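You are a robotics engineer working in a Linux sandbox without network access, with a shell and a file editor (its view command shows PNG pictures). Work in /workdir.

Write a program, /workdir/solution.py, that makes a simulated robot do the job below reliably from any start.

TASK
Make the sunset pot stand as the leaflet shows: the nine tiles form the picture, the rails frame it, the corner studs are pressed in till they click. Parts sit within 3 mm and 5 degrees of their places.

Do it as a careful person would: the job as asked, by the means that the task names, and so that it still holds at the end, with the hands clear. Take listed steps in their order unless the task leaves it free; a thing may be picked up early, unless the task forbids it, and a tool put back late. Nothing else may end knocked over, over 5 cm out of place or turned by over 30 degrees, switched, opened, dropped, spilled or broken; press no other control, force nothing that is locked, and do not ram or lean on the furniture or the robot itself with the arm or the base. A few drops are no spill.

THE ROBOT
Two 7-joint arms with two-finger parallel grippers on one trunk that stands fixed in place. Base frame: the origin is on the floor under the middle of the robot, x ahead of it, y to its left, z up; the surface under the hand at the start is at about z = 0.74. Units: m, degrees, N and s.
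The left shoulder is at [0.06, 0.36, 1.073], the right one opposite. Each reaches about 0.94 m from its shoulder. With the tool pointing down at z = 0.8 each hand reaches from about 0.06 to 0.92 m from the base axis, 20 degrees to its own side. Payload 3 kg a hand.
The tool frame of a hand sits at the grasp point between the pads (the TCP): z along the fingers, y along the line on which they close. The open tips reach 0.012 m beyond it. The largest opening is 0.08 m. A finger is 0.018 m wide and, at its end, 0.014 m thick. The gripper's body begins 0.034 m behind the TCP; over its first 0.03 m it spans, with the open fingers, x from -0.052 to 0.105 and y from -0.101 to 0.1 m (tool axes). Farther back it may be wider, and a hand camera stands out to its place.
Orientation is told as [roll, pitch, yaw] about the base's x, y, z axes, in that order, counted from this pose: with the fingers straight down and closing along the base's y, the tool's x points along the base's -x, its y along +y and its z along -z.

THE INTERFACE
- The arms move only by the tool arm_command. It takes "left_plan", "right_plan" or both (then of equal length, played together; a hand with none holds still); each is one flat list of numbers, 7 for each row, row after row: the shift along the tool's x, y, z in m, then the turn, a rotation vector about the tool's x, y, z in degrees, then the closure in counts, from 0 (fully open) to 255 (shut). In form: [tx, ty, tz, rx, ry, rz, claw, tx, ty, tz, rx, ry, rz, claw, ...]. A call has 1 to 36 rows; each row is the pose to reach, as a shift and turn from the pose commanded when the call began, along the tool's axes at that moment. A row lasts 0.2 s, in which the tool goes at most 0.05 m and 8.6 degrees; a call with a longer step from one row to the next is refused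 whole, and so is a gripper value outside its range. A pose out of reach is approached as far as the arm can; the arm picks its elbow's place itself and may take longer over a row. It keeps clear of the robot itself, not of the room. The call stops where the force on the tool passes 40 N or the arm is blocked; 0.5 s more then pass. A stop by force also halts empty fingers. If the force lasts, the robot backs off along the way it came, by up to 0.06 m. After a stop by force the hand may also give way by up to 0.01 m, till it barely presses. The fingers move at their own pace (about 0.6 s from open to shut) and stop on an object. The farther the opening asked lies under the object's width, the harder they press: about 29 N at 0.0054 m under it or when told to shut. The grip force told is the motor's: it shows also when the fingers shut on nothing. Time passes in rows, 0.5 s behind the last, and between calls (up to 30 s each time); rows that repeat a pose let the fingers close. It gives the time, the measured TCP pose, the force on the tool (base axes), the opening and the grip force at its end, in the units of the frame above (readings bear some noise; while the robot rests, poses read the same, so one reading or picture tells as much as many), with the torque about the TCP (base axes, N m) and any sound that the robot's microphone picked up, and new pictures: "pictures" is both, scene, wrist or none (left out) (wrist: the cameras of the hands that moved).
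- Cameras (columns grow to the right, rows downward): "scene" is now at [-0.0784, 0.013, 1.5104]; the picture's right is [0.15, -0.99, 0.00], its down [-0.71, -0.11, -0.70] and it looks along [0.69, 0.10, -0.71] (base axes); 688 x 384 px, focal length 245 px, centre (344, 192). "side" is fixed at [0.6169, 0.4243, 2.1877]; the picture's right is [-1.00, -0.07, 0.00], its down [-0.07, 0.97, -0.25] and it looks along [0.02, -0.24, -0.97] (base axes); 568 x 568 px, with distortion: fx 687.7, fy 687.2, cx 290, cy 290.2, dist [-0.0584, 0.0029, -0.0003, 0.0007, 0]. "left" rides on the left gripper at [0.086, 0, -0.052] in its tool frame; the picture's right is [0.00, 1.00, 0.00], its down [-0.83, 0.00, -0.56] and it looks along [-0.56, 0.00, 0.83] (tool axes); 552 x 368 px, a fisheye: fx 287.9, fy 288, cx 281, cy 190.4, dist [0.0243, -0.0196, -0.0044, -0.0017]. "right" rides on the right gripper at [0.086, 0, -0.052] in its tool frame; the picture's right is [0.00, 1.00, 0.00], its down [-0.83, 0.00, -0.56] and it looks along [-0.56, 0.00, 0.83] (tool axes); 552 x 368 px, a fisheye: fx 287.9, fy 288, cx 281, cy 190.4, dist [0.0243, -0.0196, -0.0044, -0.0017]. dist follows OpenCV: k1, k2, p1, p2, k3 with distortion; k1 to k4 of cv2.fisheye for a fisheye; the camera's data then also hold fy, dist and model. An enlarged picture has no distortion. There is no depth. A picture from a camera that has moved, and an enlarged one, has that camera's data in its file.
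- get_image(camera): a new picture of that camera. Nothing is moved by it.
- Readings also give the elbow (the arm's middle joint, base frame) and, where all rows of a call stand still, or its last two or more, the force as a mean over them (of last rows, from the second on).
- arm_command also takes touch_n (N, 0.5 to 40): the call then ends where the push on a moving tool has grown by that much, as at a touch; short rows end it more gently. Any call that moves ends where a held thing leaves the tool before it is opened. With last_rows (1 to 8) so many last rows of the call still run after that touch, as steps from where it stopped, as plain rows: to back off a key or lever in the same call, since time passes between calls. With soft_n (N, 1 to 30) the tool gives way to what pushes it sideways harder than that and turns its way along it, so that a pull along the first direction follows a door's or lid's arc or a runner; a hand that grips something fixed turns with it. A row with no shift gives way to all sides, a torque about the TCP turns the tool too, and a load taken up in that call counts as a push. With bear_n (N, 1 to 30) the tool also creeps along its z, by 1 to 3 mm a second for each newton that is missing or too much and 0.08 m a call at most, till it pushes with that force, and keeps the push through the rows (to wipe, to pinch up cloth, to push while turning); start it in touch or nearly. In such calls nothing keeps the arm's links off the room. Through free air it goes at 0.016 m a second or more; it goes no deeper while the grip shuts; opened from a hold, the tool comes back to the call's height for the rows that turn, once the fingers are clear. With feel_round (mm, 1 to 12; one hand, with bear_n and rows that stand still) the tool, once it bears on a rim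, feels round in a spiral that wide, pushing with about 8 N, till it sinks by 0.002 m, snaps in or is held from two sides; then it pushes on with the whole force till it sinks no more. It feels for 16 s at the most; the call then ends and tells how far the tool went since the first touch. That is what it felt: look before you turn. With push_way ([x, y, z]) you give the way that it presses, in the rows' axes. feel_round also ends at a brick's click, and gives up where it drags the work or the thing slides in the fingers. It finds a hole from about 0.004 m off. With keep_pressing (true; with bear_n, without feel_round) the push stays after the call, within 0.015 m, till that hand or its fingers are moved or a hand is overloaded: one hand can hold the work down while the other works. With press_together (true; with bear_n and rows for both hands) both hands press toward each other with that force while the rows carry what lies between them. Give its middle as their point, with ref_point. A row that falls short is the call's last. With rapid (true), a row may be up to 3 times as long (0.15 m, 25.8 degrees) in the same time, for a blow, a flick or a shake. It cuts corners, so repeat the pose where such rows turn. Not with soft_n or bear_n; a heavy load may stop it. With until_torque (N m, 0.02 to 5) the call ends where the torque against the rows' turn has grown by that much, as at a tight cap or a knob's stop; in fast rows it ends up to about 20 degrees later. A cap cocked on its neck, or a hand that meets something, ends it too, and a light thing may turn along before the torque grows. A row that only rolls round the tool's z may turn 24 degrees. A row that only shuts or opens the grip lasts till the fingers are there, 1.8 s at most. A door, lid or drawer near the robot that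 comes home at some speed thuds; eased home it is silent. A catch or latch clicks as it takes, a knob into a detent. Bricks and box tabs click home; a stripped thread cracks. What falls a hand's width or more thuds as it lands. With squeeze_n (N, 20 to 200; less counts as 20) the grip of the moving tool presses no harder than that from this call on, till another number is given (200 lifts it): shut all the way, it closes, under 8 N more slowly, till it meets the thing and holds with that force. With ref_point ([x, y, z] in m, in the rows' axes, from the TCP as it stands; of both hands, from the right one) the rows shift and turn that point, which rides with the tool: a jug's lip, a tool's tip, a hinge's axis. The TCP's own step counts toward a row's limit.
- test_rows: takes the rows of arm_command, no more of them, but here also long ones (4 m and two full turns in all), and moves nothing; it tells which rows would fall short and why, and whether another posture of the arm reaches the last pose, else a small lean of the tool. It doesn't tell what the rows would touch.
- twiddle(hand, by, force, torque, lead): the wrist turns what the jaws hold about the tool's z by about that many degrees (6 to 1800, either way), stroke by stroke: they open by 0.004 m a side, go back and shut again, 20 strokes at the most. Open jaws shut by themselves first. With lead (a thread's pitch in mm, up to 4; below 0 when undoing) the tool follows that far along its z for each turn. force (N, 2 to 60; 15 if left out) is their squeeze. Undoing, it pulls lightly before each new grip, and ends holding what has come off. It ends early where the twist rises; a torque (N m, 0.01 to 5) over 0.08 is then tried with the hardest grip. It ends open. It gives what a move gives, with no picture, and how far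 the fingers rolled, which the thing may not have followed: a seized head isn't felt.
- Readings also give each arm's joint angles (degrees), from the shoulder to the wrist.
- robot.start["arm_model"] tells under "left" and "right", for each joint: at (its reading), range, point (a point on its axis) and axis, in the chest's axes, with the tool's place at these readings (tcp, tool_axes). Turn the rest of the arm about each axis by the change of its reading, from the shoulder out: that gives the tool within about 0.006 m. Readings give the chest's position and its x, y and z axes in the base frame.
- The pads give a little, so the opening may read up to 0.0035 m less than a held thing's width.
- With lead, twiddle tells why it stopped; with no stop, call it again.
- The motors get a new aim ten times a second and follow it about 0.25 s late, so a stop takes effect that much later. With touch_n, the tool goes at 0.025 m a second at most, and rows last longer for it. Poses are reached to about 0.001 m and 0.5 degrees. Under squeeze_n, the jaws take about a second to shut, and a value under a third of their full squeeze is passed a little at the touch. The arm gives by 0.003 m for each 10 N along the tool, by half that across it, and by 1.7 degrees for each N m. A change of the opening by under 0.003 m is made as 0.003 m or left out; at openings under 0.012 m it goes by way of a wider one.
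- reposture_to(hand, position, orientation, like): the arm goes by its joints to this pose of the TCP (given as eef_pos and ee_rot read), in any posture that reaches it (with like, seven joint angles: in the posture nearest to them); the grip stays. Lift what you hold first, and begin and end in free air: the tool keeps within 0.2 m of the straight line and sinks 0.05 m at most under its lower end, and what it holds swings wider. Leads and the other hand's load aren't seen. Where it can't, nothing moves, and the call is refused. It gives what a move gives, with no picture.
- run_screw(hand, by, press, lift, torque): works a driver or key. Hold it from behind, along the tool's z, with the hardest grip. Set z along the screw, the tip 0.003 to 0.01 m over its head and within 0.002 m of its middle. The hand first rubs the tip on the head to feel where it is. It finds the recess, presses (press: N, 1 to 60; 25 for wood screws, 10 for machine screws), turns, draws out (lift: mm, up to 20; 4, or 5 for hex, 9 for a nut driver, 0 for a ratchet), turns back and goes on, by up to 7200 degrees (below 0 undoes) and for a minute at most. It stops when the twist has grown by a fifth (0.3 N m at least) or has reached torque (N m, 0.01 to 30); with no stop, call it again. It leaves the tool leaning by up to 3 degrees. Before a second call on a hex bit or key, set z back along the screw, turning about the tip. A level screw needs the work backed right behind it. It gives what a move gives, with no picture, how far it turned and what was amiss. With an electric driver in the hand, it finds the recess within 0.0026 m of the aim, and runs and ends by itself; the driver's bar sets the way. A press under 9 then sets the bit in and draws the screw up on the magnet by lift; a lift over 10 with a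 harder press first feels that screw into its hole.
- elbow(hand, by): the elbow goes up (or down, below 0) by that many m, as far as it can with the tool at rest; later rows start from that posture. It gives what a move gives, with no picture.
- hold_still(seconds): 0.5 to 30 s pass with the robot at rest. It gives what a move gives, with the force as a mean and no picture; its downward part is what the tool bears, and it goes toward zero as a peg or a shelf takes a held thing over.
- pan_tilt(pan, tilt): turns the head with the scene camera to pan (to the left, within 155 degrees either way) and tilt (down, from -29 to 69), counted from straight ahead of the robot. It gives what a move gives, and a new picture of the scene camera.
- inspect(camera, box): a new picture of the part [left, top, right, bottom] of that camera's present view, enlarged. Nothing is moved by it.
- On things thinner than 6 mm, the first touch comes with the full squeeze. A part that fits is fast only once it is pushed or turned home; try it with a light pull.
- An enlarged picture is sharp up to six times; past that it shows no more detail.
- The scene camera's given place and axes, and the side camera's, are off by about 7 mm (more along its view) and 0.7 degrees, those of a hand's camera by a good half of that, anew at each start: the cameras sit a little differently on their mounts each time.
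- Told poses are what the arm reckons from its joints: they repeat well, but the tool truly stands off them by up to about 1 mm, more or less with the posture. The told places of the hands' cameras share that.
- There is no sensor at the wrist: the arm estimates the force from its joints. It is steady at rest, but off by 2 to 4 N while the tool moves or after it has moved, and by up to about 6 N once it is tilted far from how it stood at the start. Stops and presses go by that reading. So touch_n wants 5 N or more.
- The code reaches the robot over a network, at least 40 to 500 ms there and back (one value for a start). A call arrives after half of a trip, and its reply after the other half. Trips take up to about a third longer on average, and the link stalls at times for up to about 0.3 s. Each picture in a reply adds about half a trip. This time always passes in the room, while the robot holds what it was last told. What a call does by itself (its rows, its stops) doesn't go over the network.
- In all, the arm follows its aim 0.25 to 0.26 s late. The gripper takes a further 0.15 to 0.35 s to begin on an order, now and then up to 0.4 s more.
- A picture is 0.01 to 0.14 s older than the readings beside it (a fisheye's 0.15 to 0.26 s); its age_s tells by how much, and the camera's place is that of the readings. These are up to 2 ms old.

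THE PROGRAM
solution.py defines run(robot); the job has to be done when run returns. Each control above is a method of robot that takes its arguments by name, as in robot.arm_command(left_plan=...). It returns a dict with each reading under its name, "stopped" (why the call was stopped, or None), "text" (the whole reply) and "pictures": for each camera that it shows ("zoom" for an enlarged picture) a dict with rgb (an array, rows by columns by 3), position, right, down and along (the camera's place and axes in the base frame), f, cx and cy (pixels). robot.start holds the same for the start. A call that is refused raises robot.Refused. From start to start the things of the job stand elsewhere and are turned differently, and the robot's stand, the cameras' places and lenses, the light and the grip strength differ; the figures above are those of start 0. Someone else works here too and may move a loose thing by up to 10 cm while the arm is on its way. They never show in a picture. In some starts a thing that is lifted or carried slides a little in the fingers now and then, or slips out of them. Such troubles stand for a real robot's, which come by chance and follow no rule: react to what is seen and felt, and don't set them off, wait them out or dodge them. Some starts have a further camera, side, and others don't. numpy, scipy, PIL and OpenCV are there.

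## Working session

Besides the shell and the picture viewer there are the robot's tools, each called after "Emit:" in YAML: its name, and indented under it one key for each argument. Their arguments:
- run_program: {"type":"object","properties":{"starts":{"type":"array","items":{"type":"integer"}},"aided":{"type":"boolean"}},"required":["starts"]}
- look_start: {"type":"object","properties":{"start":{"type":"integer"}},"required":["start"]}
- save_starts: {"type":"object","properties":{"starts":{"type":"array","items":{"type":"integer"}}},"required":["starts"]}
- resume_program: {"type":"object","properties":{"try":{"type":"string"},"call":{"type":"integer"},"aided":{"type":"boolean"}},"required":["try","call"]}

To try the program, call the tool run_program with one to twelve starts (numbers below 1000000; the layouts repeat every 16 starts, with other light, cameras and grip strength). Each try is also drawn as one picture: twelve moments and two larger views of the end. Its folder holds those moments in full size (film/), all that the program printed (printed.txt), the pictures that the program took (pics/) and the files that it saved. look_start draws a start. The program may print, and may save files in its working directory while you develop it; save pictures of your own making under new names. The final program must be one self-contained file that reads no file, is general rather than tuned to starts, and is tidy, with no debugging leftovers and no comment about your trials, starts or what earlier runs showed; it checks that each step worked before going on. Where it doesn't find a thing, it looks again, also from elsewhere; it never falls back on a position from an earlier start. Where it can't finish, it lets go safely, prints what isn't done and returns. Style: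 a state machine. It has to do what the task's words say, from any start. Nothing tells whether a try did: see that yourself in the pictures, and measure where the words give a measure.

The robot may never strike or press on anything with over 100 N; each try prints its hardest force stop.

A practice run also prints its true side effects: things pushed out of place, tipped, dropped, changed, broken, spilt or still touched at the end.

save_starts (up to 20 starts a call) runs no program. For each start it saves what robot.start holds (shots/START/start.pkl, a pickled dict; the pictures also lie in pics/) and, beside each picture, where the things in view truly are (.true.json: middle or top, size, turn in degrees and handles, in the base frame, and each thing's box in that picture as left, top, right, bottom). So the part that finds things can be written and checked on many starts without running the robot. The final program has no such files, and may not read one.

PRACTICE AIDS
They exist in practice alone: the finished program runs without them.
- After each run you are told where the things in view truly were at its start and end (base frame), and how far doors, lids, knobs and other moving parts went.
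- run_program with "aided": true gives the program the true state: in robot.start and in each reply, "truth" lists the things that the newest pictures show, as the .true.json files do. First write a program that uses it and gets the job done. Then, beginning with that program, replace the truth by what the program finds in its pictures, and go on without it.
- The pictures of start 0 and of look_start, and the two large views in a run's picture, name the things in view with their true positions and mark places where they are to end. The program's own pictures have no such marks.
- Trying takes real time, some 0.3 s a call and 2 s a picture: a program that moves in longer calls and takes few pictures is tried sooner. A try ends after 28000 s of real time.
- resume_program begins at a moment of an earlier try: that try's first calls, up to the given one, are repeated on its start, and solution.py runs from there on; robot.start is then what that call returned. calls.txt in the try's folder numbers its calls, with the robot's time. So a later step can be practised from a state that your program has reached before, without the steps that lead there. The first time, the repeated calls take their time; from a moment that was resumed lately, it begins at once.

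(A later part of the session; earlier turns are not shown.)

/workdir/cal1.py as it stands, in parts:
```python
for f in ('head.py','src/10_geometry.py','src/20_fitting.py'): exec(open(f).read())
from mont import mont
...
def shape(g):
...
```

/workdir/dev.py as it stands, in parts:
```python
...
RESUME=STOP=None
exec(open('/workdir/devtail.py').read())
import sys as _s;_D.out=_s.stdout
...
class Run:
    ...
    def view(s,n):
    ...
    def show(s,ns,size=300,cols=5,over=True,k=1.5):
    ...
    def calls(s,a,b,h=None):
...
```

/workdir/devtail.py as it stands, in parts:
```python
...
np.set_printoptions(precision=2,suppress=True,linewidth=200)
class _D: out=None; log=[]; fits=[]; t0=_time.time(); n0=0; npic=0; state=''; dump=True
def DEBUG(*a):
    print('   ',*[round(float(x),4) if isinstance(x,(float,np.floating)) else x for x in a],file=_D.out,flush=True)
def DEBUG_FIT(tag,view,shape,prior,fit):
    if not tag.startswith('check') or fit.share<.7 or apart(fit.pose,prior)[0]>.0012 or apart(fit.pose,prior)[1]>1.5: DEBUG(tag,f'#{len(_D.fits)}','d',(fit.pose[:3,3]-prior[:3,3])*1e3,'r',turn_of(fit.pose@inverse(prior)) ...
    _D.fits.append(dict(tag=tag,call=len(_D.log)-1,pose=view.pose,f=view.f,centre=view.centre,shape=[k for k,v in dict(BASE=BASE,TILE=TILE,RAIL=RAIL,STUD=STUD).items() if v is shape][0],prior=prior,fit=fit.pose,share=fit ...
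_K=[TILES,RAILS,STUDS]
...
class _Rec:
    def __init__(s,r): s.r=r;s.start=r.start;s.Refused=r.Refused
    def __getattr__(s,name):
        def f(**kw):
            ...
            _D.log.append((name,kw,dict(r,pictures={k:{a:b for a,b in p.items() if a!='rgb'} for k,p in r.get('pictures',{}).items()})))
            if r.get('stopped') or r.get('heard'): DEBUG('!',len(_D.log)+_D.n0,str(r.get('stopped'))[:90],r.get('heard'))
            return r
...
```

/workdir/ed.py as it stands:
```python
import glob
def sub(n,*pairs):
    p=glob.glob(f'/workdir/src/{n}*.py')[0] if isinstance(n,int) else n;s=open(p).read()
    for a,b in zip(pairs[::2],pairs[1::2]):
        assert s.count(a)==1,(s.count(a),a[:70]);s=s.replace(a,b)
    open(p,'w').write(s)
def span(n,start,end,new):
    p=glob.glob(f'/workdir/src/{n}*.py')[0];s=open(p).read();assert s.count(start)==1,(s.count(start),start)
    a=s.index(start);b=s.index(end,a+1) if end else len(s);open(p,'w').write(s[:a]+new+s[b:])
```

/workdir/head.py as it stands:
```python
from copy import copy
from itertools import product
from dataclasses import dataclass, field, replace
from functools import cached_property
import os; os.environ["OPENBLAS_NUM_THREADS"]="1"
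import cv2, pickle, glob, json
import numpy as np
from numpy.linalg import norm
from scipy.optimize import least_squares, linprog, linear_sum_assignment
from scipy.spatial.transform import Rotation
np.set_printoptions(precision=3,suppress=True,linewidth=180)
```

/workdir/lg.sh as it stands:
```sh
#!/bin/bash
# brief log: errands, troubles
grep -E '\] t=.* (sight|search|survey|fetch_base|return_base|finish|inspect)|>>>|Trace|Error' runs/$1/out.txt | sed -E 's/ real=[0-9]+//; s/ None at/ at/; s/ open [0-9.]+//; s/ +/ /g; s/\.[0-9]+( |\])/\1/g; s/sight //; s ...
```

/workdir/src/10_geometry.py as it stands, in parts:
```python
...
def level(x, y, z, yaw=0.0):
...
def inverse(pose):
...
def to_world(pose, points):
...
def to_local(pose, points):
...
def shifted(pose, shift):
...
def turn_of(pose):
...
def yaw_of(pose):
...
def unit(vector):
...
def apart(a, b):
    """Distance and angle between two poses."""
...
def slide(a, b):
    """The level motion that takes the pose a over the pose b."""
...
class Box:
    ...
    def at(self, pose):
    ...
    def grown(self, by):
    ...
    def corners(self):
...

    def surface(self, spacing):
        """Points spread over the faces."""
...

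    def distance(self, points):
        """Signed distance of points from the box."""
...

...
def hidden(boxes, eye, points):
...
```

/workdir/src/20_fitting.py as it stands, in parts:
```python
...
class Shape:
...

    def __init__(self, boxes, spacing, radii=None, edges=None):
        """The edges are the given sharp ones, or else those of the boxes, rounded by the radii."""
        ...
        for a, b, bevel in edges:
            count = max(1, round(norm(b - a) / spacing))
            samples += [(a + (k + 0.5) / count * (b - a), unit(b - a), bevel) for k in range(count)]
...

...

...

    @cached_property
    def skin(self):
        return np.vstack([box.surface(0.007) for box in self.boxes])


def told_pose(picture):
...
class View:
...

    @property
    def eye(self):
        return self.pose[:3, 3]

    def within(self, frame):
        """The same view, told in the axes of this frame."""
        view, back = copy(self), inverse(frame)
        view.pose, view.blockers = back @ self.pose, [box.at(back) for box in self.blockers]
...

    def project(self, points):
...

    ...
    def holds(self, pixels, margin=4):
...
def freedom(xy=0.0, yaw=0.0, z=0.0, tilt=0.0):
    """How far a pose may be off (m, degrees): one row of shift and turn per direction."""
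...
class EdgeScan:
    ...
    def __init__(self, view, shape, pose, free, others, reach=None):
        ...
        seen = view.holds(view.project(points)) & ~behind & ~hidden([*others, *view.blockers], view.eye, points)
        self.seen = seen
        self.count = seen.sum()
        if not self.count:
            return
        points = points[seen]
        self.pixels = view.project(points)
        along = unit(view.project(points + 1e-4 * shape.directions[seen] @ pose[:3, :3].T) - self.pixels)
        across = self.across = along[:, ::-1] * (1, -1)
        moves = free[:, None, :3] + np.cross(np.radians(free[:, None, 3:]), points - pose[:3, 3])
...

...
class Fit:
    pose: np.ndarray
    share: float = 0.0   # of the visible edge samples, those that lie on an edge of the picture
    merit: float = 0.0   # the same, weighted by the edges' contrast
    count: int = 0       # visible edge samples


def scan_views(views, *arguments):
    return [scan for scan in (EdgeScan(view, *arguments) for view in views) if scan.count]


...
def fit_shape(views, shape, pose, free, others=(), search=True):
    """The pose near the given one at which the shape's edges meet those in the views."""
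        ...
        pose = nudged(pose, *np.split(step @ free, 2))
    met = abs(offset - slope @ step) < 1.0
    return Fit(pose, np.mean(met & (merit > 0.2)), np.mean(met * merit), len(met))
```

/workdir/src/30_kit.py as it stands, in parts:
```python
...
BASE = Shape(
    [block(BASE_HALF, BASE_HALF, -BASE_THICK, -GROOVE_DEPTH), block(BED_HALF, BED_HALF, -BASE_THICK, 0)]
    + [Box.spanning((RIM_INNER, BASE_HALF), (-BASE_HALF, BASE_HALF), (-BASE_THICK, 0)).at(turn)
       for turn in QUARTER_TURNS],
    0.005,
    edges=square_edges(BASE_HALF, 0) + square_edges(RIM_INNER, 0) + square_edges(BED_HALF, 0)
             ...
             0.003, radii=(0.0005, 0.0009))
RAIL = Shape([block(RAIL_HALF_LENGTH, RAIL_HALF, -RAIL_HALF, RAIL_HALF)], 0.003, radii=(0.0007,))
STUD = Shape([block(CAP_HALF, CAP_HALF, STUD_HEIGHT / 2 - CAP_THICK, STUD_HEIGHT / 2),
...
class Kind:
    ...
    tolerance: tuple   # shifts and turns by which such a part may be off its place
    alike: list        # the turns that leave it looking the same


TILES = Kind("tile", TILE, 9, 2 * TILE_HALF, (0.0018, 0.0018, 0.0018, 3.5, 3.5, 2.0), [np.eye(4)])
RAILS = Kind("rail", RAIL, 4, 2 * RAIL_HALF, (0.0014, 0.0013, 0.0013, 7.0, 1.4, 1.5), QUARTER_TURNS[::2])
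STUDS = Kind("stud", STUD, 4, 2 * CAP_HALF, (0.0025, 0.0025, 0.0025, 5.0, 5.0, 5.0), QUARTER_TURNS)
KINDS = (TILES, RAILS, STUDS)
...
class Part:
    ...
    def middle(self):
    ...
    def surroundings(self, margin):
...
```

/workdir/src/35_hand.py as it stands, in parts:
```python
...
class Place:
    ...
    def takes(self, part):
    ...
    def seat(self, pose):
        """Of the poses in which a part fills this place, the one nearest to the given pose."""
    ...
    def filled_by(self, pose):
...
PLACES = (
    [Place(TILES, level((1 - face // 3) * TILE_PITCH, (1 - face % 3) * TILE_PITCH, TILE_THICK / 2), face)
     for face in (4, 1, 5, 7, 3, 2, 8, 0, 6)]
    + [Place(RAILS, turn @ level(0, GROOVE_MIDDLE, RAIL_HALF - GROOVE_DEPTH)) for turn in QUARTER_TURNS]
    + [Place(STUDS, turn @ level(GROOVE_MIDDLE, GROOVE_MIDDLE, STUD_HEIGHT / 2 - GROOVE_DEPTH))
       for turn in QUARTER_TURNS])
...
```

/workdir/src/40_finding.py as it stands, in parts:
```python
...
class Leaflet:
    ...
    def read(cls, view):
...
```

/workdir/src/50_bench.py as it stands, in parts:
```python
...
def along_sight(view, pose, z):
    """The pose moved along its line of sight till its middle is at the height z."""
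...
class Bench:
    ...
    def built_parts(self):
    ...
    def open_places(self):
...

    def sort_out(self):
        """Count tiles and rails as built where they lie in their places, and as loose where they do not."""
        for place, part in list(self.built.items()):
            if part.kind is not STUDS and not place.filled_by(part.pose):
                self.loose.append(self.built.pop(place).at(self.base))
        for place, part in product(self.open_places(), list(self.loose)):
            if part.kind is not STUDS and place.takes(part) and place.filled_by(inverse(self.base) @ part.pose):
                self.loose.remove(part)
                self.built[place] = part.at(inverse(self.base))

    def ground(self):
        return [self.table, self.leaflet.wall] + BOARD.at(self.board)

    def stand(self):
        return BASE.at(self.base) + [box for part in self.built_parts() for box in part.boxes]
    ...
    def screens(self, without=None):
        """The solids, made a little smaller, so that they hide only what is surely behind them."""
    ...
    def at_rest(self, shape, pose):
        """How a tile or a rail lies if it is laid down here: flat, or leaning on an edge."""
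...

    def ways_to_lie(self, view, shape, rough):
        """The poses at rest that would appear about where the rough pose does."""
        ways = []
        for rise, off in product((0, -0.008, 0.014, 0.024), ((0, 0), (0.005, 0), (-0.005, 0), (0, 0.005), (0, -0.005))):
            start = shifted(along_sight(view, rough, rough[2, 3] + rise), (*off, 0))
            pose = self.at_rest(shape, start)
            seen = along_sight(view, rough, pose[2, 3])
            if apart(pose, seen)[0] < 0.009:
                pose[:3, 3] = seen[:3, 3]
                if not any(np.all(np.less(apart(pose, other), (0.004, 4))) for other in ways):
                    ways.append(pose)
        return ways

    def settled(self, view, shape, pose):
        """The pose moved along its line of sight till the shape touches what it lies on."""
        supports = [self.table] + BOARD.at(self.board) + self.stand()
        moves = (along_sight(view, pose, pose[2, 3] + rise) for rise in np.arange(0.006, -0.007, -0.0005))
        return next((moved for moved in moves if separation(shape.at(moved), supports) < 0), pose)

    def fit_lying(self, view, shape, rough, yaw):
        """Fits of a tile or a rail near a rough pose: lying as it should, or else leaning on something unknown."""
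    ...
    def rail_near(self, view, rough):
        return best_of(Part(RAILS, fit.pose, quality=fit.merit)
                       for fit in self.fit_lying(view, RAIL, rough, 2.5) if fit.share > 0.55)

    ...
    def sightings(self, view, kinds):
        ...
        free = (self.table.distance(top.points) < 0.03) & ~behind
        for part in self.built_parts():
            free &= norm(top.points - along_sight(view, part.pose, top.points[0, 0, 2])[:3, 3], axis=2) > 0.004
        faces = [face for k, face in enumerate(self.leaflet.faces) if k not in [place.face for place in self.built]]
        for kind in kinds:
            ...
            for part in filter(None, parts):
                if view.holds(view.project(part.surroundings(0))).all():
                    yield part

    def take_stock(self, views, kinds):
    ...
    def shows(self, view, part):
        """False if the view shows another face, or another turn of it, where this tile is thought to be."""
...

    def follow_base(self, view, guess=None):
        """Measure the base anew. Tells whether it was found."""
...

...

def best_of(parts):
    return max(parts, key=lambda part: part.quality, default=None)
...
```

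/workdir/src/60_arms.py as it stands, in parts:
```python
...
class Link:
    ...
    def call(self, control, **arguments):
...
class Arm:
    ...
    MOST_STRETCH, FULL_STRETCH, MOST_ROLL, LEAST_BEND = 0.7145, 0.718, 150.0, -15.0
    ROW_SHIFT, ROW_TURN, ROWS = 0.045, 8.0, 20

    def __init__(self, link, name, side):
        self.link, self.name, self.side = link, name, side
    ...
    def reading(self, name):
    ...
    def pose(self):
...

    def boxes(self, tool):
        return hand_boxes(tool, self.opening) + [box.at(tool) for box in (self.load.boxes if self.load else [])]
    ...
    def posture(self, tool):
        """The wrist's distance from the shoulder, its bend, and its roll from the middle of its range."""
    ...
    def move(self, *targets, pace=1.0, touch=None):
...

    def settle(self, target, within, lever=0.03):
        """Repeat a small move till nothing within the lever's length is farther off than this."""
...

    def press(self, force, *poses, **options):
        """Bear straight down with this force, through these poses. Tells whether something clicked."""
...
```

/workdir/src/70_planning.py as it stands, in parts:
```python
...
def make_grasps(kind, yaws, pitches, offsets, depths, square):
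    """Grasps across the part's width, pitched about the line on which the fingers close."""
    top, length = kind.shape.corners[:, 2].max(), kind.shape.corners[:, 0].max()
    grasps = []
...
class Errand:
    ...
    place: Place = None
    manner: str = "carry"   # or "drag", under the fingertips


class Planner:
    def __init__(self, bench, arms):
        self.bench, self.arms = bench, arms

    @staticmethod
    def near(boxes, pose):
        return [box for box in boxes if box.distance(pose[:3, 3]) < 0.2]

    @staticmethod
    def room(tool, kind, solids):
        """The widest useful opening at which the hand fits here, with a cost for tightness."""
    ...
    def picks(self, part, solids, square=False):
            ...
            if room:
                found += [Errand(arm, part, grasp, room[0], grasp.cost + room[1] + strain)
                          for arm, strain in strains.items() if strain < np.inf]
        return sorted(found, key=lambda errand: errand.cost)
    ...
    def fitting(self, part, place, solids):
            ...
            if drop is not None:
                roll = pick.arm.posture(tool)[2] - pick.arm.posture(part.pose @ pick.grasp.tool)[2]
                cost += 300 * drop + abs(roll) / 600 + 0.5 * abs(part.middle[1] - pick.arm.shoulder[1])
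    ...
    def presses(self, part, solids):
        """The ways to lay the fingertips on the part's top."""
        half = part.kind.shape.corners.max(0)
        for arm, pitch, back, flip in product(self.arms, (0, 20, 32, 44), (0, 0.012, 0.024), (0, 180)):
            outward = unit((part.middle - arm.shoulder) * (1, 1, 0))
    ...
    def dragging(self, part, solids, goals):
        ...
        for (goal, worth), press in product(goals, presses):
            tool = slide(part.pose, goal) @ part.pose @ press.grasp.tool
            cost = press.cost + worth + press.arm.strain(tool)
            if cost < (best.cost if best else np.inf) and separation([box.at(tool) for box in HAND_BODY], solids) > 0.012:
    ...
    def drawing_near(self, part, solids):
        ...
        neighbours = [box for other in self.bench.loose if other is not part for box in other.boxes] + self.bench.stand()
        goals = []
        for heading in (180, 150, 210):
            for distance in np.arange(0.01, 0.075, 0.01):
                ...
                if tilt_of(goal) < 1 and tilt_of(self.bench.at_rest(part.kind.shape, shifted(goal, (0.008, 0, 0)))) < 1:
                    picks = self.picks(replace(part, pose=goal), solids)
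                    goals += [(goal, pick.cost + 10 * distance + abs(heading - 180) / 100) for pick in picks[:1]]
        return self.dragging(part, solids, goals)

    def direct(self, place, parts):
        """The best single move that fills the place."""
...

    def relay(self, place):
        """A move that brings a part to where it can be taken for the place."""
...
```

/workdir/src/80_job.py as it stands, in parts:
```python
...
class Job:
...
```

View /workdir/v/m.png

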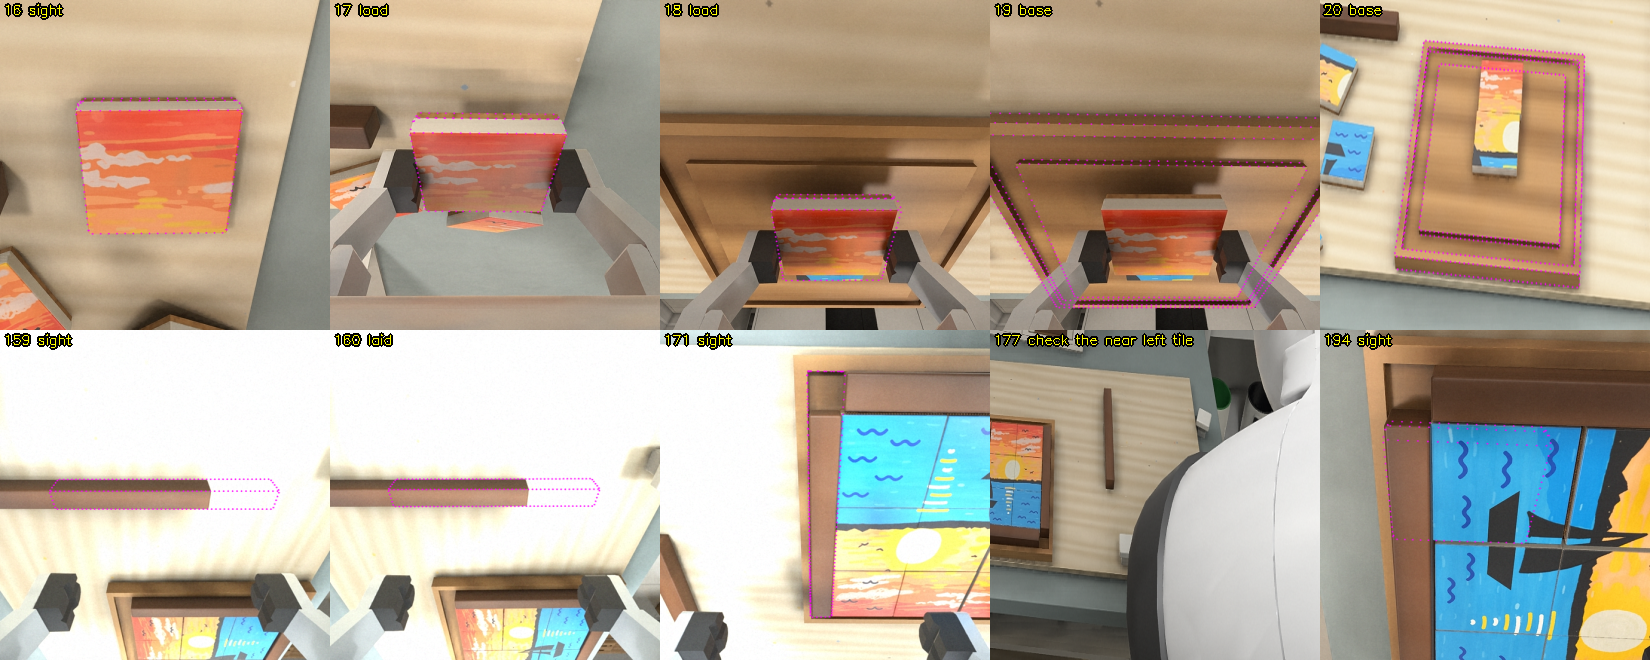

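```bash
cd /workdir && python3 -c "
from dev import *
for s in (0,20,23):
  r=Run(f'011_start{s}')
  for h,sd in (('left',1),('right',-1)):
    last=None;out=[]
    for k,(n,kw,x) in enumerate(r.log):
        if isinstance(x,dict) and h+'_eef_pos' in x and norm(np.array(x[h+'_eef_pos'])-(.42,.48*sd,1.0))<.005:
            e=np.array(x[h+'_elbow'])
            if last is None or norm(e-last)>.03: out.append((k,e,np.round(x[h+'_joint angles'])));last=e
    for o in out[:2]+out[2:][-2:]: print(s,h,*o)
"

```

```text
0 left 3 [0.002 0.368 1.394] [ -8. -24. -11. 155.  -6.  50. -14.]
0 left 16 [0.022 0.31  1.393] [-33. -25.  15. 154.   8.  50. -25.]
0 right 4 [ 0.002 -0.368  1.394] [ -8. -24. -11. 155.  -6.  50. -14.]
0 right 26 [ 0.02  -0.31   1.393] [-33. -25.  15. 155.   8.  49. -25.]
0 right 320 [ 0.019 -0.318  1.394] [-30. -24.  11. 155.   6.  49. -24.]
0 right 433 [-0.001 -0.374  1.393] [ -5. -25. -14. 155.  -7.  49. -13.]
20 left 3 [0.002 0.365 1.394] [ -9. -24. -10. 155.  -5.  49. -14.]
20 left 16 [0.022 0.307 1.393] [-34. -25.  16. 155.   9.  50. -26.]
20 left 147 [-0.038  0.539  1.328] [-139.   45.  122.  152.  -42.   63.   14.]
20 left 440 [0.047 0.254 1.382] [-55. -29.  37. 154.  22.  52. -35.]
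20 right 4 [-0.001 -0.376  1.393] [ -4. -25. -14. 155.  -8.  50. -12.]
20 right 26 [ 0.016 -0.318  1.394] [-29. -25.  11. 155.   5.  49. -23.]
20 right 315 [ 0.079 -0.181  1.346] [-74. -40.  55. 152.  38.  60. -48.]
20 right 424 [ 0.107 -0.139  1.308] [-83. -49.  63. 151.  48.  67. -56.]
23 left 3 [0.001 0.369 1.394] [ -7. -24. -12. 155.  -6.  50. -14.]
23 left 16 [0.018 0.317 1.394] [-30. -24.  12. 155.   7.  49. -24.]
23 left 117 [0.048 0.241 1.377] [-58. -31.  40. 154.  24.  53. -37.]
23 left 272 [-0.032  0.505  1.351] [-145.   39.  127.  153.  -36.   58.   10.]
23 right 4 [-0.002 -0.378  1.393] [ -3. -25. -16. 155.  -8.  50. -12.]
23 right 26 [ 0.015 -0.324  1.394] [-26. -24.   8. 155.   4.  49. -21.]
```

```bash
cd /workdir && python3 -c "
from dev import *
for s in ('009*','011_start0','011_start2','011_start20','011_start23'):
  r=Run(s)
  for n,f in enumerate(r.fits):
    d,a=apart(f['fit'],f['prior'])
    if f['tag']=='load' and (d>.0015 or a>1.5): print(s,n,f['call'],f['shape'],(f['fit'][:3,3]-f['prior'][:3,3])*1e3,turn_of(f['fit']@inverse(f['prior'])),round(f['share'],2))
"; grep -B6 -A8 'left the fingers' runs/011_start23/out.txt | cut -c1-150; grep -h -A1 'off \[' runs/011*/out.txt | grep off | awk '{print}' | head -0; cat tfind.py tf2.sh tplan.py
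```

```text
009* 8 76 TILE [-1.193  0.124 -1.372] [ 0.255 -4.226 -0.199] 0.76
009* 13 93 TILE [-1.515  0.024  0.21 ] [-0.201 -0.231 -0.087] 0.76
009* 62 249 RAIL [-0.558 -0.023 -0.566] [ 0.026 -1.491 -0.173] 0.84
009* 85 346 STUD [-2.439  0.098  0.435] [0.277 3.241 0.   ] 0.79
009* 89 369 STUD [-2.055  0.243 -0.71 ] [ 0.255  2.852 -0.313] 0.7
011_start20 18 106 TILE [1.748 0.513 0.901] [ 0.258 -2.203 -0.135] 0.77
011_start20 51 196 TILE [-0.68   0.077  2.81 ] [-0.241  0.278 -0.268] 0.97
011_start20 84 274 TILE [ 0.336 -0.024  2.315] [ 0.165 -0.008 -0.546] 0.96
011_start20 133 366 RAIL [0.964 0.024 2.427] [-0.227 -0.59   0.192] 0.95
011_start20 152 431 STUD [-1.507 -0.145  0.494] [-0.031  0.144 -0.001] 0.84
011_start23 56 182 TILE [0.261 0.007 2.285] [-0.001 -0.188  0.258] 0.95
011_start23 90 263 TILE [0.88  0.025 3.645] [-0.09   2.797  0.225] 0.96
    base #20 d [-0.16  0.11  0.13] r [ 0.    0.   -0.01] share 0.98 merit 0.76 n 352
[107] t=199 real=216 choose 
[107] t=199 real=216 sight carry left tile 5 at [670.1  388.76 755.01] tilt 0 lean 0 depth 0.0085 open 0.066 cost 0.2 -> the right tile
    sight #23 d [0.06 0.13 0.1 ] r [0.41 0.06 0.05] share 0.92 merit 0.71 n 112
[110] t=206 real=220 pick 
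    ! 114 stopped in row 4 (left hand): the held thing left the tool; the commanded pose is now the  None
>>> In the step pick: the tile left the fingers.
[114] t=214 real=227 recover 
[116] t=217 real=229 survey 
    base #24 d [-0.3  -0.4  -0.35] r [0.   0.   0.15] share 0.97 merit 0.73 n 687
[122] t=223 real=251 choose 
[122] t=223 real=251 sight carry left tile 5 at [670.62 388.97 754.89] tilt 0 lean 0 depth 0.0085 open 0.066 cost 0.2 -> the right tile
    sight #27 d [-0.77 -0.39  0.07] r [ 0.43 -0.09  0.05] share 0.90 merit 0.71 n 113
[125] t=247 real=263 pick 
    load #28 d [-0.19  0.07 -0.08] r [-0.12 -0.38  0.1 ] share 0.92 merit 0.72 n 108
from dev import *
import time,sys
LB=[];A=[];W=[];NAMES='gull cloud flock shore sail sun bow stern wave'.split()
for D in sorted(glob.glob('runs/00[67]_*')):
    L=pickle.load(open(D+'/log.pkl','rb'))
    if not L: continue
    i=int(D.split('start')[1]);t0=time.time()
    if len(sys.argv)>1 and str(i) not in sys.argv: continue
    v=View(L[5]['pic']);b=spot_empty_base(v)
    f=fit_shape([v],BASE,b,freedom(.005,1,.008,.7))
    B=level(.79,round(f.pose[1,3]/.05)*.05,.764)
    X=inverse(v.told)@B@inverse(f.pose)@v.told
    V=[View(l['pic'],X) for l in L[1:4]]
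    bo=shifted(B,(-.045,0,-.014))
    lf=Leaflet.read(View(L[4]['pic'],X))
    tb=spot_table(View(L[0]['pic'],X),bo)
    be=Bench(tb,bo,lf,B);P=be.find_parts(V,(TILES,RAILS,STUDS));be.loose=P
    pickle.dump((tb.pose,tb.half,bo,lf.wall.pose,lf.wall.half,B,[(p.kind.name,p.pose,p.face) for p in P]),open(f'v/bench{i%16}.pkl','wb'))
    msg=[];worst=0
    for t in truth(i):
        k=t['name'].split()[1];c=[p for p in P if p.kind.name==k]
        p=min(c,key=lambda p:norm(p.middle-t['centre']));e=norm(p.middle-t['centre'])*1e3
        dy=wrap(yaw_of(p.pose@level(0,0,0,-90*(k=='tile')))-t['yaw'],{'tile':360,'rail':180,'stud':90}[k]);dt=wrap(tilt_of(p.pose)-t['tilt'],90 if k=='rail' else 360)
        if e>3 or abs(dy)>3 or abs(dt)>3 or (k=='tile' and NAMES[p.face]!=t['name'].split()[0]): msg.append(f"{t['name']}{t['centre'][:2]} e{e:.0f} y{dy:.0f} t{dt:.0f}")
        else: worst=max(worst,e)
    c=to_local(bo,tb.corners())
    print(i,[sum(p.kind is k for p in P) for k in (TILES,RAILS,STUDS)],[float(round(min(p.quality for p in P if p.kind is k),2)) for k in (TILES,RAILS,STUDS)],f'{worst:.1f}mm {time.time()-t0:.0f}s',msg)
    A.append(np.vstack([np.hstack(lf.faces[3*r:3*r+3]) for r in range(3)])[...,::-1].astype(np.uint8))
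    for p in P:
        if p.kind is STUDS: LB.append(f'{i} {p.quality:.2f}');W.append(crop(min(V,key=lambda v:norm(v.project(p.middle)-v.size/2)),[(STUD,p.pose)],p.middle,.028,110))
mont(W,16,'v/mB.png' if 'B' in sys.argv else 'v/mA.png',h=90,labels=LB)
python3 tfind.py 0 1 2 35 20 21 22 23 > v/a.txt 2>&1 & python3 tfind.py 24 25 27 28 29 30 31 B > v/b.txt 2>&1; wait; cat v/a.txt v/b.txt; python3 mont.py v/m.png 1 0 v/mA.png v/mB.png
from dev import *
import sys,time
NAMES='gull cloud flock shore sail sun bow stern wave'.split()
def mkarm(n,s):
    a=Arm.__new__(Arm);a.name,a.side=n,s;a.shoulder=np.array([.06,.36*s,1.073]);return a
ARMS=[mkarm('left',1),mkarm('right',-1)]
def world(i):
    tp,th,bo,wp,wh,B,parts=pickle.load(open(f'v/bench{i if i!=10 else 0}.pkl','rb'))
    lf=Leaflet.__new__(Leaflet);lf.wall=Box(wp,wh);be=Bench(Box(tp,th),bo,lf,B)
    for t in truth(i):
        k={'tile':TILES,'rail':RAILS,'stud':STUDS}[t['name'].split()[1]];pose=level(*t['centre'],t['yaw']+90*(k is TILES))
        if t['tilt']>2:
            c=[nudged(pose,(0,0,0),t['tilt']*np.array([np.cos(a),np.sin(a),0])) for a in np.radians(range(0,360,3))]
            pose=max(c,key=lambda p:separation(k.shape.at(p),be.ground()))
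            if k is STUDS: pose=min((p for n,p,f in parts if n=='stud'),key=lambda p:norm(p[:3,3]-t['centre']))
        be.loose.append(Part(k,pose,NAMES.index(t['name'].split()[0]) if k is TILES else None))
    for n,p,f in parts:
        if n=='stud' and p[0,3]<.93 and all(norm(p[:3,3]-q.middle)>.025 for q in be.loose) and len(be.loose)<17: be.loose.append(Part(STUDS,p))
    return be
def d(e):
    t=e.part.pose@e.grasp.tool
    return f"{e.arm.name[0]}{norm(lean_of(t)):.0f}/{e.grasp.depth*1e3:.0f}/{e.cost:.1f}"
if __name__=='__main__':
  for i in map(int,sys.argv[1:]) if sys.argv[1:] else range(16):
    be=world(i);pl=Planner(be,ARMS);t0=time.time();out=[]
    S=be.base.copy();S[0,3]=.685;site=block(BASE_HALF+.01,BASE_HALF+.02,-.03,.012).at(S)
    for p in be.loose:
        if separation(p.boxes,[site])<0:
            e=pl.removal(p,site);out.append('clr:'+(d(e) if e else 'FAIL'+str(p.middle)))
            if e:p.pose=e.goal
    be.base=S
    for place in PLACES:
        s=''
        for k in range(3):
            c=[p for p in be.loose if p.kind is place.kind and p.face==place.face]
            e=pl.delivery(c,place)
            if not e: s+='FAIL'+str([(p.middle,round(tilt_of(p.pose))) for p in c]);break
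            s+=d(e)
            if e.place: be.loose.remove(e.part);break
            e.part.pose=e.goal;s+='>'
        be.built[place]=Part(place.kind,place.pose)
        if '>' in s or 'FAIL' in s or e.cost>3.2: out.append(place.kind.name[0]+':'+s)
    print(i,f'{time.time()-t0:.0f}s',' '.join(out),flush=True)
```

```bash
cd /workdir
python3 - <<'E'
from ed import *
sub(20,
'''    def __init__(self, boxes, spacing, radii=None, edges=None):''','''    def __init__(self, boxes, spacing, radii=None, edges=None, most_per_edge=99):''',
'''            count = max(1, round(norm(b - a) / spacing))''','''            count = min(max(1, round(norm(b - a) / spacing)), most_per_edge)''',
'''
    @cached_property
    def skin(self):
        return np.vstack([box.surface(0.007) for box in self.boxes])
''','',
'''        self.seen = seen
''','',
'''        points = points[seen]
''','''        points, self.axes = points[seen], abs(shape.directions[seen]).argmax(1)
''',
'across = self.across = along','across = along',
'''    share: float = 0.0   # of the visible edge samples, those that lie on an edge of the picture
    merit: float = 0.0   # the same, weighted by the edges' contrast
    count: int = 0       # visible edge samples
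''','''    share: float = 0.0     # of the visible edge samples, those that lie on an edge of the picture
    weakest: float = 0.0   # the same for the edges along x or along y, whichever fit worse
    merit: float = 0.0     # the share, weighted by the edges' contrast
    count: int = 0         # visible edge samples

    def passes(self, share):
        return self.share > share and self.weakest > 0.7 * share
''',
'''    met = abs(offset - slope @ step) < 1.0
    return Fit(pose, np.mean(met & (merit > 0.2)), np.mean(met * merit), len(met))''',
'''    merit *= abs(offset - slope @ step) < 1.0
    met, axes = merit > 0.2, np.concatenate([scan.axes for scan in scans])
    weakest = min((met[axes == axis].mean() for axis in (0, 1) if np.sum(axes == axis) > 5), default=0.0)
    return Fit(pose, met.mean(), weakest, merit.mean(), len(met))''')
span(10,'    def surface(self, spacing):','    def distance(self, points):','')
sub(30,'RAIL_HALF)], 0.003, radii=(0.0007,))','RAIL_HALF)], 0.002, radii=(0.0007,),\n             most_per_edge=32)')
sub('devtail.py',"share {fit.share:.2f} merit {fit.merit:.2f} n {fit.count}","s {fit.share:.2f} w {fit.weakest:.2f} m {fit.merit:.2f} n {fit.count}",
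"call=len(_D.log)-1,pose=view.pose","call=_D.ids.get(id(view.rgb),len(_D.log)-1),pose=view.pose",
"state=''; dump=True","state=''; dump=True; ids={}",
"            if r.get('stopped') or r.get('heard')","            for p in r.get('pictures',{}).values(): _D.ids[id(p['rgb'])]=len(_D.log)-1\n            if r.get('stopped') or r.get('heard')")
E
grep -n 'skin\|surface' src/*.py
cat > tchk.py <<'E'
from dev import *
import sys
R={}
for s in sys.argv[1:]:
  r=Run(s);ks=sorted(r.states);call=None;done=set()
  for n,f in enumerate(r.fits):
    if f['tag']=='base': call=f['call']
    if not f['tag'].startswith('check'): continue
    f['call']=call
    if (call,f['tag']) in done: continue
    done.add((call,f['tag']))
    st=r.states[max(k for k in ks if k<=call)];pl=[p for p in PLACES if 'check '+str(p)==f['tag']][0]
    cov=[b.grown(-.0005) for k in st['built'] if PLACES[k] is not pl for b in PLACES[k].kind.shape.at(PLACES[k].pose)]
    v=r.view(n);fit=fit_shape([v],pl.kind.shape,f['prior'],freedom(.001,1),cov)
    head=v.size[0]!=v.size[1]
    R.setdefault((pl.kind.name,head),[]).append((fit.share,fit.weakest,*abs(to_local(f['prior'],fit.pose[:3,3])[:2]*1e3),apart(fit.pose,f['prior'])[1]))
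    if not fit.passes(.58) or max(R[pl.kind.name,head][-1][2:4])>2: print(s,n,pl,head,np.round(R[pl.kind.name,head][-1],2),fit.count)
for k,v in R.items(): print(k,len(v),'\n',np.percentile(v,[0,5,50,95,100],axis=0).T.round(2))
E
python3 tchk.py 011_start0 011_start2 > v/a.txt & python3 tchk.py 011_start20 011_start23 > v/b.txt; wait; cat v/a.txt v/b.txt
```

```text
('tile', np.False_) 98 
 [[0.63 0.7  0.84 0.96 0.99]
 [0.56 0.6  0.81 0.97 1.  ]
 [0.01 0.03 0.28 0.87 1.53]
 [0.01 0.02 0.29 0.81 1.26]
 [0.   0.02 0.16 0.47 0.83]]
('rail', np.False_) 6 
 [[0.69 0.71 0.81 0.86 0.86]
 [0.62 0.65 0.74 0.79 0.79]
 [0.09 0.09 0.2  0.64 0.67]
 [0.27 0.3  0.5  1.23 1.25]
 [0.04 0.06 0.15 0.53 0.62]]
('tile', np.True_) 18 
 [[0.76 0.79 0.87 0.96 0.96]
 [0.68 0.73 0.82 0.95 0.97]
 [0.01 0.03 0.24 0.62 0.68]
 [0.06 0.1  0.33 0.82 0.9 ]
 [0.   0.04 0.23 0.54 0.83]]
011_start23 109 the middle tile False [0.53 0.32 1.96 1.11 0.47] 161
('tile', np.False_) 95 
 [[0.53 0.74 0.87 0.96 0.99]
 [0.32 0.64 0.84 0.97 1.  ]
 [0.01 0.02 0.32 1.33 1.96]
 [0.   0.03 0.3  1.25 1.72]
 [0.   0.03 0.21 0.59 1.71]]
('tile', np.True_) 39 
 [[0.61 0.68 0.83 0.97 0.98]
 [0.47 0.63 0.79 0.95 0.99]
 [0.01 0.03 0.36 1.11 1.66]
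 [0.02 0.03 0.67 1.32 1.52]
 [0.03 0.04 0.32 1.04 1.52]]
('rail', np.False_) 5 
 [[0.61 0.64 0.8  0.85 0.85]
 [0.58 0.6  0.71 0.82 0.83]
 [0.04 0.06 0.42 1.28 1.34]
 [0.13 0.14 0.42 0.89 0.93]
 [0.08 0.08 0.13 0.41 0.46]]
('rail', np.True_) 11 
 [[0.71 0.72 0.77 0.93 0.94]
 [0.44 0.5  0.74 0.94 0.96]
 [0.05 0.07 0.39 0.61 0.64]
 [0.04 0.05 0.54 0.92 1.08]
 [0.   0.   0.18 0.27 0.28]]
```

```bash
cd /workdir && python3 -c "
from dev import *
r=Run('010*')
ks=[k for k,l in enumerate(r.log) if 'bear_n' in l[1]]
print(ks)
for k in ks[:2]: r.calls(k-2,k+3); print(r.log[k][2]['text'][:700].replace('\n',' | '))
r=Run('011_start23');r.fits[109]['call']=[f for f in r.fits[:109] if f['tag']=='base'][-1]['call'];r.show([109,105,106],size=400,cols=3,k=0)
" | cut -c1-900
```

```text
[20, 43, 66]
18 arm_com 2 {} [0.7765, 0.1889, 0.7971] [-0.3, -0.7, -0.7] 0.0254 29.1  
19 arm_com 9 {'touch_n': 7} [0.7756, 0.189, 0.7926] [0.2, 1.4, 2.0] 0.0254 29.6  
20 arm_com 6 {'bear_n': 30} [0.7762, 0.1891, 0.7912] [-12.7, 3.8, 30.7] 0.0254 29.0  
21 arm_com 2 {} [0.7763, 0.189, 0.7911] [0.9, -0.1, 0.9] 0.0331 0.1  
22 arm_com 4 {} [0.7755, 0.1894, 0.7961] [-0.7, 0.5, -0.6] 0.0331 0.0  
time: 583.0 | left_eef_pos: [0.7762, 0.1891, 0.7912] | left_ee_rot: [0.0, 0.1, -90.4] | left_force: [-12.7, 3.8, 30.7] | left_mean force: [-9.7, 3.03, 24.88] | left_torque: [0.1, 0.32, 0.08] | left_finger_gap: 0.0254 | left_grasp_force: 29.0 | left_joint angles: [-2.0, 57.3, 21.1, 75.6, -23.1, 51.3, -65.6] | left_elbow: [0.368, 0.3411, 1.179] | right_eef_pos: [0.4185, -0.4795, 1.0027] | right_ee_rot: [0.0, 0.2, -0.2] | right_force: [0.4, 1.2, 0.9] | right_mean force: [0.31, 1.21, 1.08] | right_torque: [0.04, 0.12, 0.08] | right_finger_gap: 0.0796 | right_grasp_force: 0.1 | right_joint angles: [-30.3, -24.8, 12.2,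 154.5, 6.6, 50.2, -23.3] | right_elbow: [0.018, -0.3151, 1.3942] | left joints allow a turn about the tool's z of: [1
41 arm_com 2 {} [0.6, 0.1894, 0.7973] [1.3, 0.7, 0.4] 0.0254 29.1  
42 arm_com 9 {'touch_n': 7} [0.5998, 0.1897, 0.7936] [-0.1, 0.5, 5.8] 0.0254 29.9  
43 arm_com 6 {'bear_n': 30} [0.5999, 0.1898, 0.7916] [-10.2, -9.6, 29.2] 0.0254 29.4  
44 arm_com 2 {} [0.6001, 0.19, 0.7916] [0.8, 0.9, 1.3] 0.0331 0.0  
45 arm_com 4 {} [0.6, 0.1885, 0.7959] [0.9, 0.6, -0.2] 0.0331 0.1  
time: 633.0 | left_eef_pos: [0.419, 0.4791, 1.0013] | left_ee_rot: [0.1, 0.1, -0.2] | left_force: [0.1, 1.3, -0.5] | left_mean force: [0.18, 1.19, -0.64] | left_torque: [-0.08, -0.18, 0.1] | left_finger_gap: 0.0413 | left_grasp_force: 0.0 | left_joint angles: [-26.9, -24.4, 8.8, 154.7, 4.6, 49.7, -22.0] | left_elbow: [0.016, 0.323, 1.3952] | right_eef_pos: [0.5999, 0.1898, 0.7916] | right_ee_rot: [-0.2, -0.8, -0.9] | right_force: [-10.2, -9.6, 29.2] | right_mean force: [-9.88, -8.43, 25.42] | right_torque: [-0.2, 0.12, 0.03] | right_finger_gap: 0.0254 | right_grasp_force: 29.4 | right_joint angles: [33.9, 64.4, 19.4, 61.3, -21.7, 57.2, 55.4] | right_elbow: [0.3093, -0.1601, 1.1389] | right joints allow a turn about the tool's z 
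```

View /workdir/v/m.png

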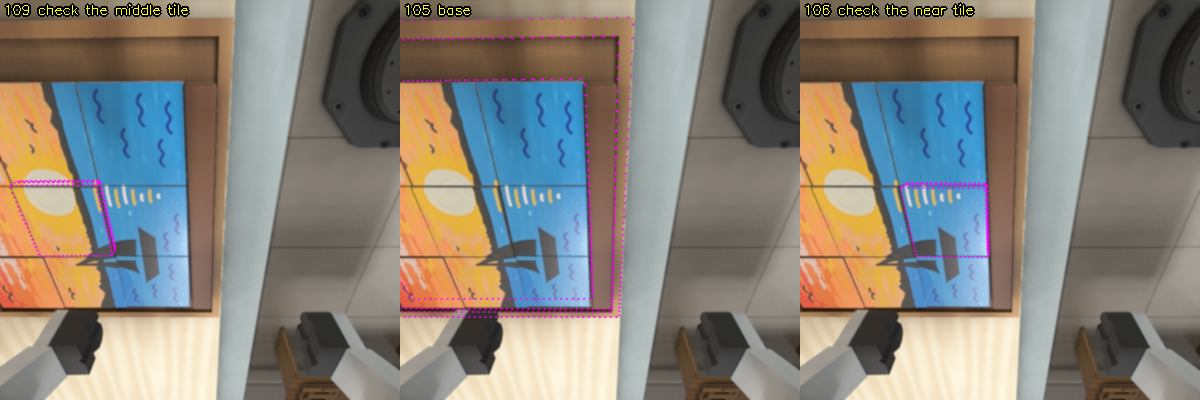

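```bash
cd /workdir && cp -r src src_011 && python3 - <<'E'
from ed import *
# ---------- fitting
s=open('src/20_fitting.py').read()
s+='''

def best_fit(view, shape, pose, freedoms, others=()):
    """The fit within the first and narrowest freedom, unless a wider one gives a clearly better fit."""
    best = None
    for free in freedoms:
        fit = fit_shape([view], shape, pose, free, others)
        best = fit if not best or fit.merit > best.merit + 0.06 else best
        if best.passes(0.88):
            break
    DEBUG_FIT(view, shape, pose, best)
    return best
'''
open('src/20_fitting.py','w').write(s)
sub('devtail.py',"def DEBUG_FIT(tag,view,shape,prior,fit):\n","""def DEBUG_FIT(view,shape,prior,fit):
    import sys;F=sys._getframe(2);tag=F.f_code.co_name.replace('follow_','')
    if tag=='built': tag='check '+str(F.f_locals['place'])
""","fit.share<.7 or apart(fit.pose,prior)[0]>.0012","not fit.passes(.6) or apart(fit.pose,prior)[0]>.0016")
# ---------- kit
sub(30,'(0.0018, 0.0018, 0.0018, 3.5, 3.5, 2.0)','(0.0023, 0.0023, 0.003, 6.0, 6.0, 3.0)',
'(0.0014, 0.0013, 0.0013, 7.0, 1.4, 1.5)','(0.0028, 0.003, 0.003, 10.0, 2.5, 2.0)',
'(0.0025, 0.0025, 0.0025, 5.0, 5.0, 5.0)','(0.0025, 0.0025, 0.0035, 6.0, 6.0, 6.0)',
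'''    alike: list        # the turns that leave it looking the same
''','''    alike: list        # the turns that leave it looking the same

    @property
    def half(self):
        return self.shape.corners.max(0)
''')
# ---------- bench
span(50,'    def sort_out(self):','    def ground(self):','''    def sort_out(self):
        """Count a tile as built once it lies in its place, and a tile or a rail as loose once it does not."""
        for place, part in list(self.built.items()):
            if part.kind is not STUDS and not place.filled_by(part.pose):
                self.loose.append(self.built.pop(place).at(self.base))
        for place, part in product(self.open_places(), list(self.loose)):
            if part.kind is TILES and place.takes(part) and place.filled_by(inverse(self.base) @ part.pose):
                self.loose.remove(part)
                self.build_in(place, part)

    def build_in(self, place, part):
        self.built[place] = replace(part, pose=place.seat(inverse(self.base) @ part.pose))

''')
span(50,'    def ways_to_lie(self','    def settled(self','''    def ways_to_lie(self, view, shape, rough):
        """The poses at rest that would appear about where the rough pose does."""
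        seats = [level(*(self.base @ place.pose)[:3, 3], yaw_of(rough))
                 for place in self.open_places() if place.kind.shape is shape]
        starts = product((0, -0.008, 0.014, 0.024), ((0, 0), (0.005, 0), (-0.005, 0), (0, 0.005), (0, -0.005)))
        rests = [self.at_rest(shape, shifted(along_sight(view, rough, rough[2, 3] + rise), (*off, 0)))
                 for rise, off in starts]
        ways = []
        for pose in seats + rests:
            seen = along_sight(view, rough, pose[2, 3])
            if apart(pose, seen)[0] < 0.009:
                pose[:3, 3] = seen[:3, 3]
                if not any(np.all(np.less(apart(pose, other), (0.004, 4))) for other in ways):
                    ways.append(pose)
        return ways

''')
sub(50,'''        for part in self.built_parts():
            free &= norm(top.points - along_sight(view, part.pose, top.points[0, 0, 2])[:3, 3], axis=2) > 0.004
''','''        free &= ~hidden([box for part in self.built_parts() if part.kind is RAILS for box in part.boxes],
                        view.eye, top.points.reshape(-1, 3)).reshape(free.shape)
''','''                if view.holds(view.project(part.surroundings(0))).all():
                    yield part
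''','''                built = [other for other in self.built_parts() if (other.kind, other.face) == (kind, part.face)]
                twin = any(apart(along_sight(view, part.pose, other.middle[2]), other.pose)[0] < 0.012 for other in built)
                if view.holds(view.project(part.surroundings(0))).all() and not twin:
                    yield part
''','for fit in self.fit_lying(view, RAIL, rough, 2.5) if fit.share > 0.55)','for fit in self.fit_lying(view, RAIL, rough, 2.5) if fit.passes(0.5))')
span(50,'    def follow_base(self','def best_of(parts)','''    def follow_part(self, view, part):
        """Measure a loose part anew. Tells whether it was found."""
        freedoms = freedom(0.002, 2.5, 0.001, 1), freedom(0.005, 6, 0.002, 5)
        fit = best_fit(view, part.kind.shape, part.pose, freedoms, self.screens(part))
        found = fit.passes(0.5) and self.shows(view, replace(part, pose=fit.pose))
        if found:
            part.pose = fit.pose
        return found

    def follow_base(self, view, guess=None):
        """Measure the base anew. Tells whether it was found."""
        guess = self.base if guess is None else guess
        parts = [part.at(guess) for part in self.built.values()] + self.loose
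        covers = [box.grown(0.001) for part in parts for box in part.boxes]
        fit = best_fit(view, BASE, guess, (freedom(0.001, 0.4, 0.0005), freedom(0.005, 2, 0.0005)), covers)
        if fit.passes(0.6):
            self.base = fit.pose
        return fit.passes(0.6)

    def follow_built(self, view, places):
        """Measure the parts in these places. Returns the places at which the view does not show the part."""
        view, unseen = view.within(self.base), []
        loose = [box.at(inverse(self.base)) for other in self.loose for box in other.boxes]
        for place in places:
            part = self.built[place]
            covers = [box.grown(-0.0005) for other in self.built.values() if other is not part for box in other.boxes]
            freedoms = freedom(0.0007, 0.7), freedom(0.003, 3)
            fit = best_fit(view, part.kind.shape, place.seat(part.pose), freedoms, covers + loose)
            if fit.passes(0.58) and self.shows(view, replace(part, pose=fit.pose)):
                part.pose = fit.pose
            else:
                unseen.append(place)
        return unseen


''')
# ---------- arms
sub(60,'''    ROW_SHIFT, ROW_TURN, ROWS = 0.045, 8.0, 20
''','''    ROW_SHIFT, ROW_TURN, ROWS = 0.045, 8.0, 20
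    ELBOW_UP = [-18, -24, 0, 155, 0, 50, -18]   # joint angles at rest
''','''    def boxes(self, tool):''','''    @property
    def swivel(self):
        """How far the elbow has wandered from the upright plane through the shoulder and the wrist."""
        reach = to_world(self.pose, (0, 0, -self.WRIST_LENGTH)) - self.shoulder
        return abs((self.reading("elbow") - self.shoulder) @ unit(np.cross(reach, (0, 0, 1))))

    def boxes(self, tool):''')
span(60,'    def settle(self','    def press(self','''    def settle(self, target, within):
        """Repeat a small move till the load is off by less than this along the tool's axes, or something resists."""
        points = self.load.surroundings(0) if self.load else np.zeros((1, 3))
        force = np.array(self.reading("force"))
        for _ in range(6):
            off = abs(to_world(inverse(target) @ self.pose, points) - points).max(0)
            if (off < within).all() or norm(self.reading("force") - force) > 3.5:
                break
            self.move(target)

    def raise_elbow(self):
        self.link.call("reposture_to", hand=self.name, position=self.rest[:3, 3].tolist(), orientation=[0, 0, 0],
                       like=self.ELBOW_UP)

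''')
# ---------- planner
sub(70,'top, length = kind.shape.corners[:, 2].max(), kind.shape.corners[:, 0].max()','length, _, top = kind.half',
'''    manner: str = "carry"   # or "drag", under the fingertips
''','''    manner: str = "carry"   # or, with the fingertips on its top, "drag" or "press"

    @property
    def tool(self):
        return self.part.pose @ self.grasp.tool


def cheapest(errands):
    return min(filter(None, errands), key=lambda errand: errand.cost, default=None)
''','''        self.bench, self.arms = bench, arms
''','''        self.bench, self.arms = bench, arms
        self.failures = []   # the manner and the tool's pose of errands that went wrong

    def doubt(self, manner, tool):
        """A cost for trying again what has gone wrong."""
        offs = [apart(tool, pose) for failed, pose in self.failures if failed == manner]
        return sum(distance < 0.012 and (angle < 10 or manner != "carry") for distance, angle in offs)
''','''                found += [Errand(arm, part, grasp, room[0], grasp.cost + room[1] + strain)
                          for arm, strain in strains.items() if strain < np.inf]''',
'''                cost = grasp.cost + room[1] + self.doubt("carry", tool)
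                found += [Errand(arm, part, grasp, room[0], cost + strain) for arm, strain in strains.items()
                          if strain < np.inf]''',
'        half = part.kind.shape.corners.max(0)\n','        half = part.kind.half\n',
'cost = press.cost + worth + press.arm.strain(tool)','cost = press.cost + worth + press.arm.strain(tool) + self.doubt("drag", press.tool)',
'tool = slide(part.pose, goal) @ part.pose @ press.grasp.tool','tool = slide(part.pose, goal) @ press.tool',
'pick.arm.posture(part.pose @ pick.grasp.tool)[2]','pick.arm.posture(pick.tool)[2]',
'''        goals = []
        for heading''','''        goals, as_it_lies = [], min((pick.cost for pick in self.picks(part, solids)), default=np.inf)
        for heading''',
'''                    picks = self.picks(replace(part, pose=goal), solids)
                    goals += [(goal, pick.cost + 10 * distance + abs(heading - 180) / 100) for pick in picks[:1]]
''','''                    pick = cheapest(self.picks(replace(part, pose=goal), solids))
                    if pick and pick.cost < as_it_lies - 1:
                        goals.append((goal, pick.cost + 10 * distance + abs(heading - 180) / 100))
''')
span(70,'    def direct(self','    def relay(self','''    def pressing(self, part, place):
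        """The handiest way to press on a part that lies in its place."""
        def cost(press):
            distance, angle = apart(press.arm.pose, press.tool)
            return press.cost + 2 * distance + angle / 400 + self.doubt("press", press.tool)

        presses = self.presses(part, self.bench.solids(part))
        return cheapest(replace(press, manner="press", place=place, cost=cost(press) - 2) for press in presses)

    def direct(self, place, parts):
        """The best single move that fills the place."""
        errands = []
        for part in filter(place.takes, parts):
            solids, lying = self.bench.solids(part), inverse(self.bench.base) @ part.pose
            distance, angle = apart(place.seat(lying), lying)
            errands.append(self.fitting(part, place, solids))
            if part.kind is not TILES and place.filled_by(lying):
                errands.append(self.pressing(part, place))
            elif part.kind is not STUDS and distance < 0.012 and angle < 20:
                errands.append(self.dragging(part, solids, [(self.bench.base @ place.seat(lying), 0)]))
        return cheapest(errand and replace(errand, place=place) for errand in errands)

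''')
E
```

```text
(no output)
```

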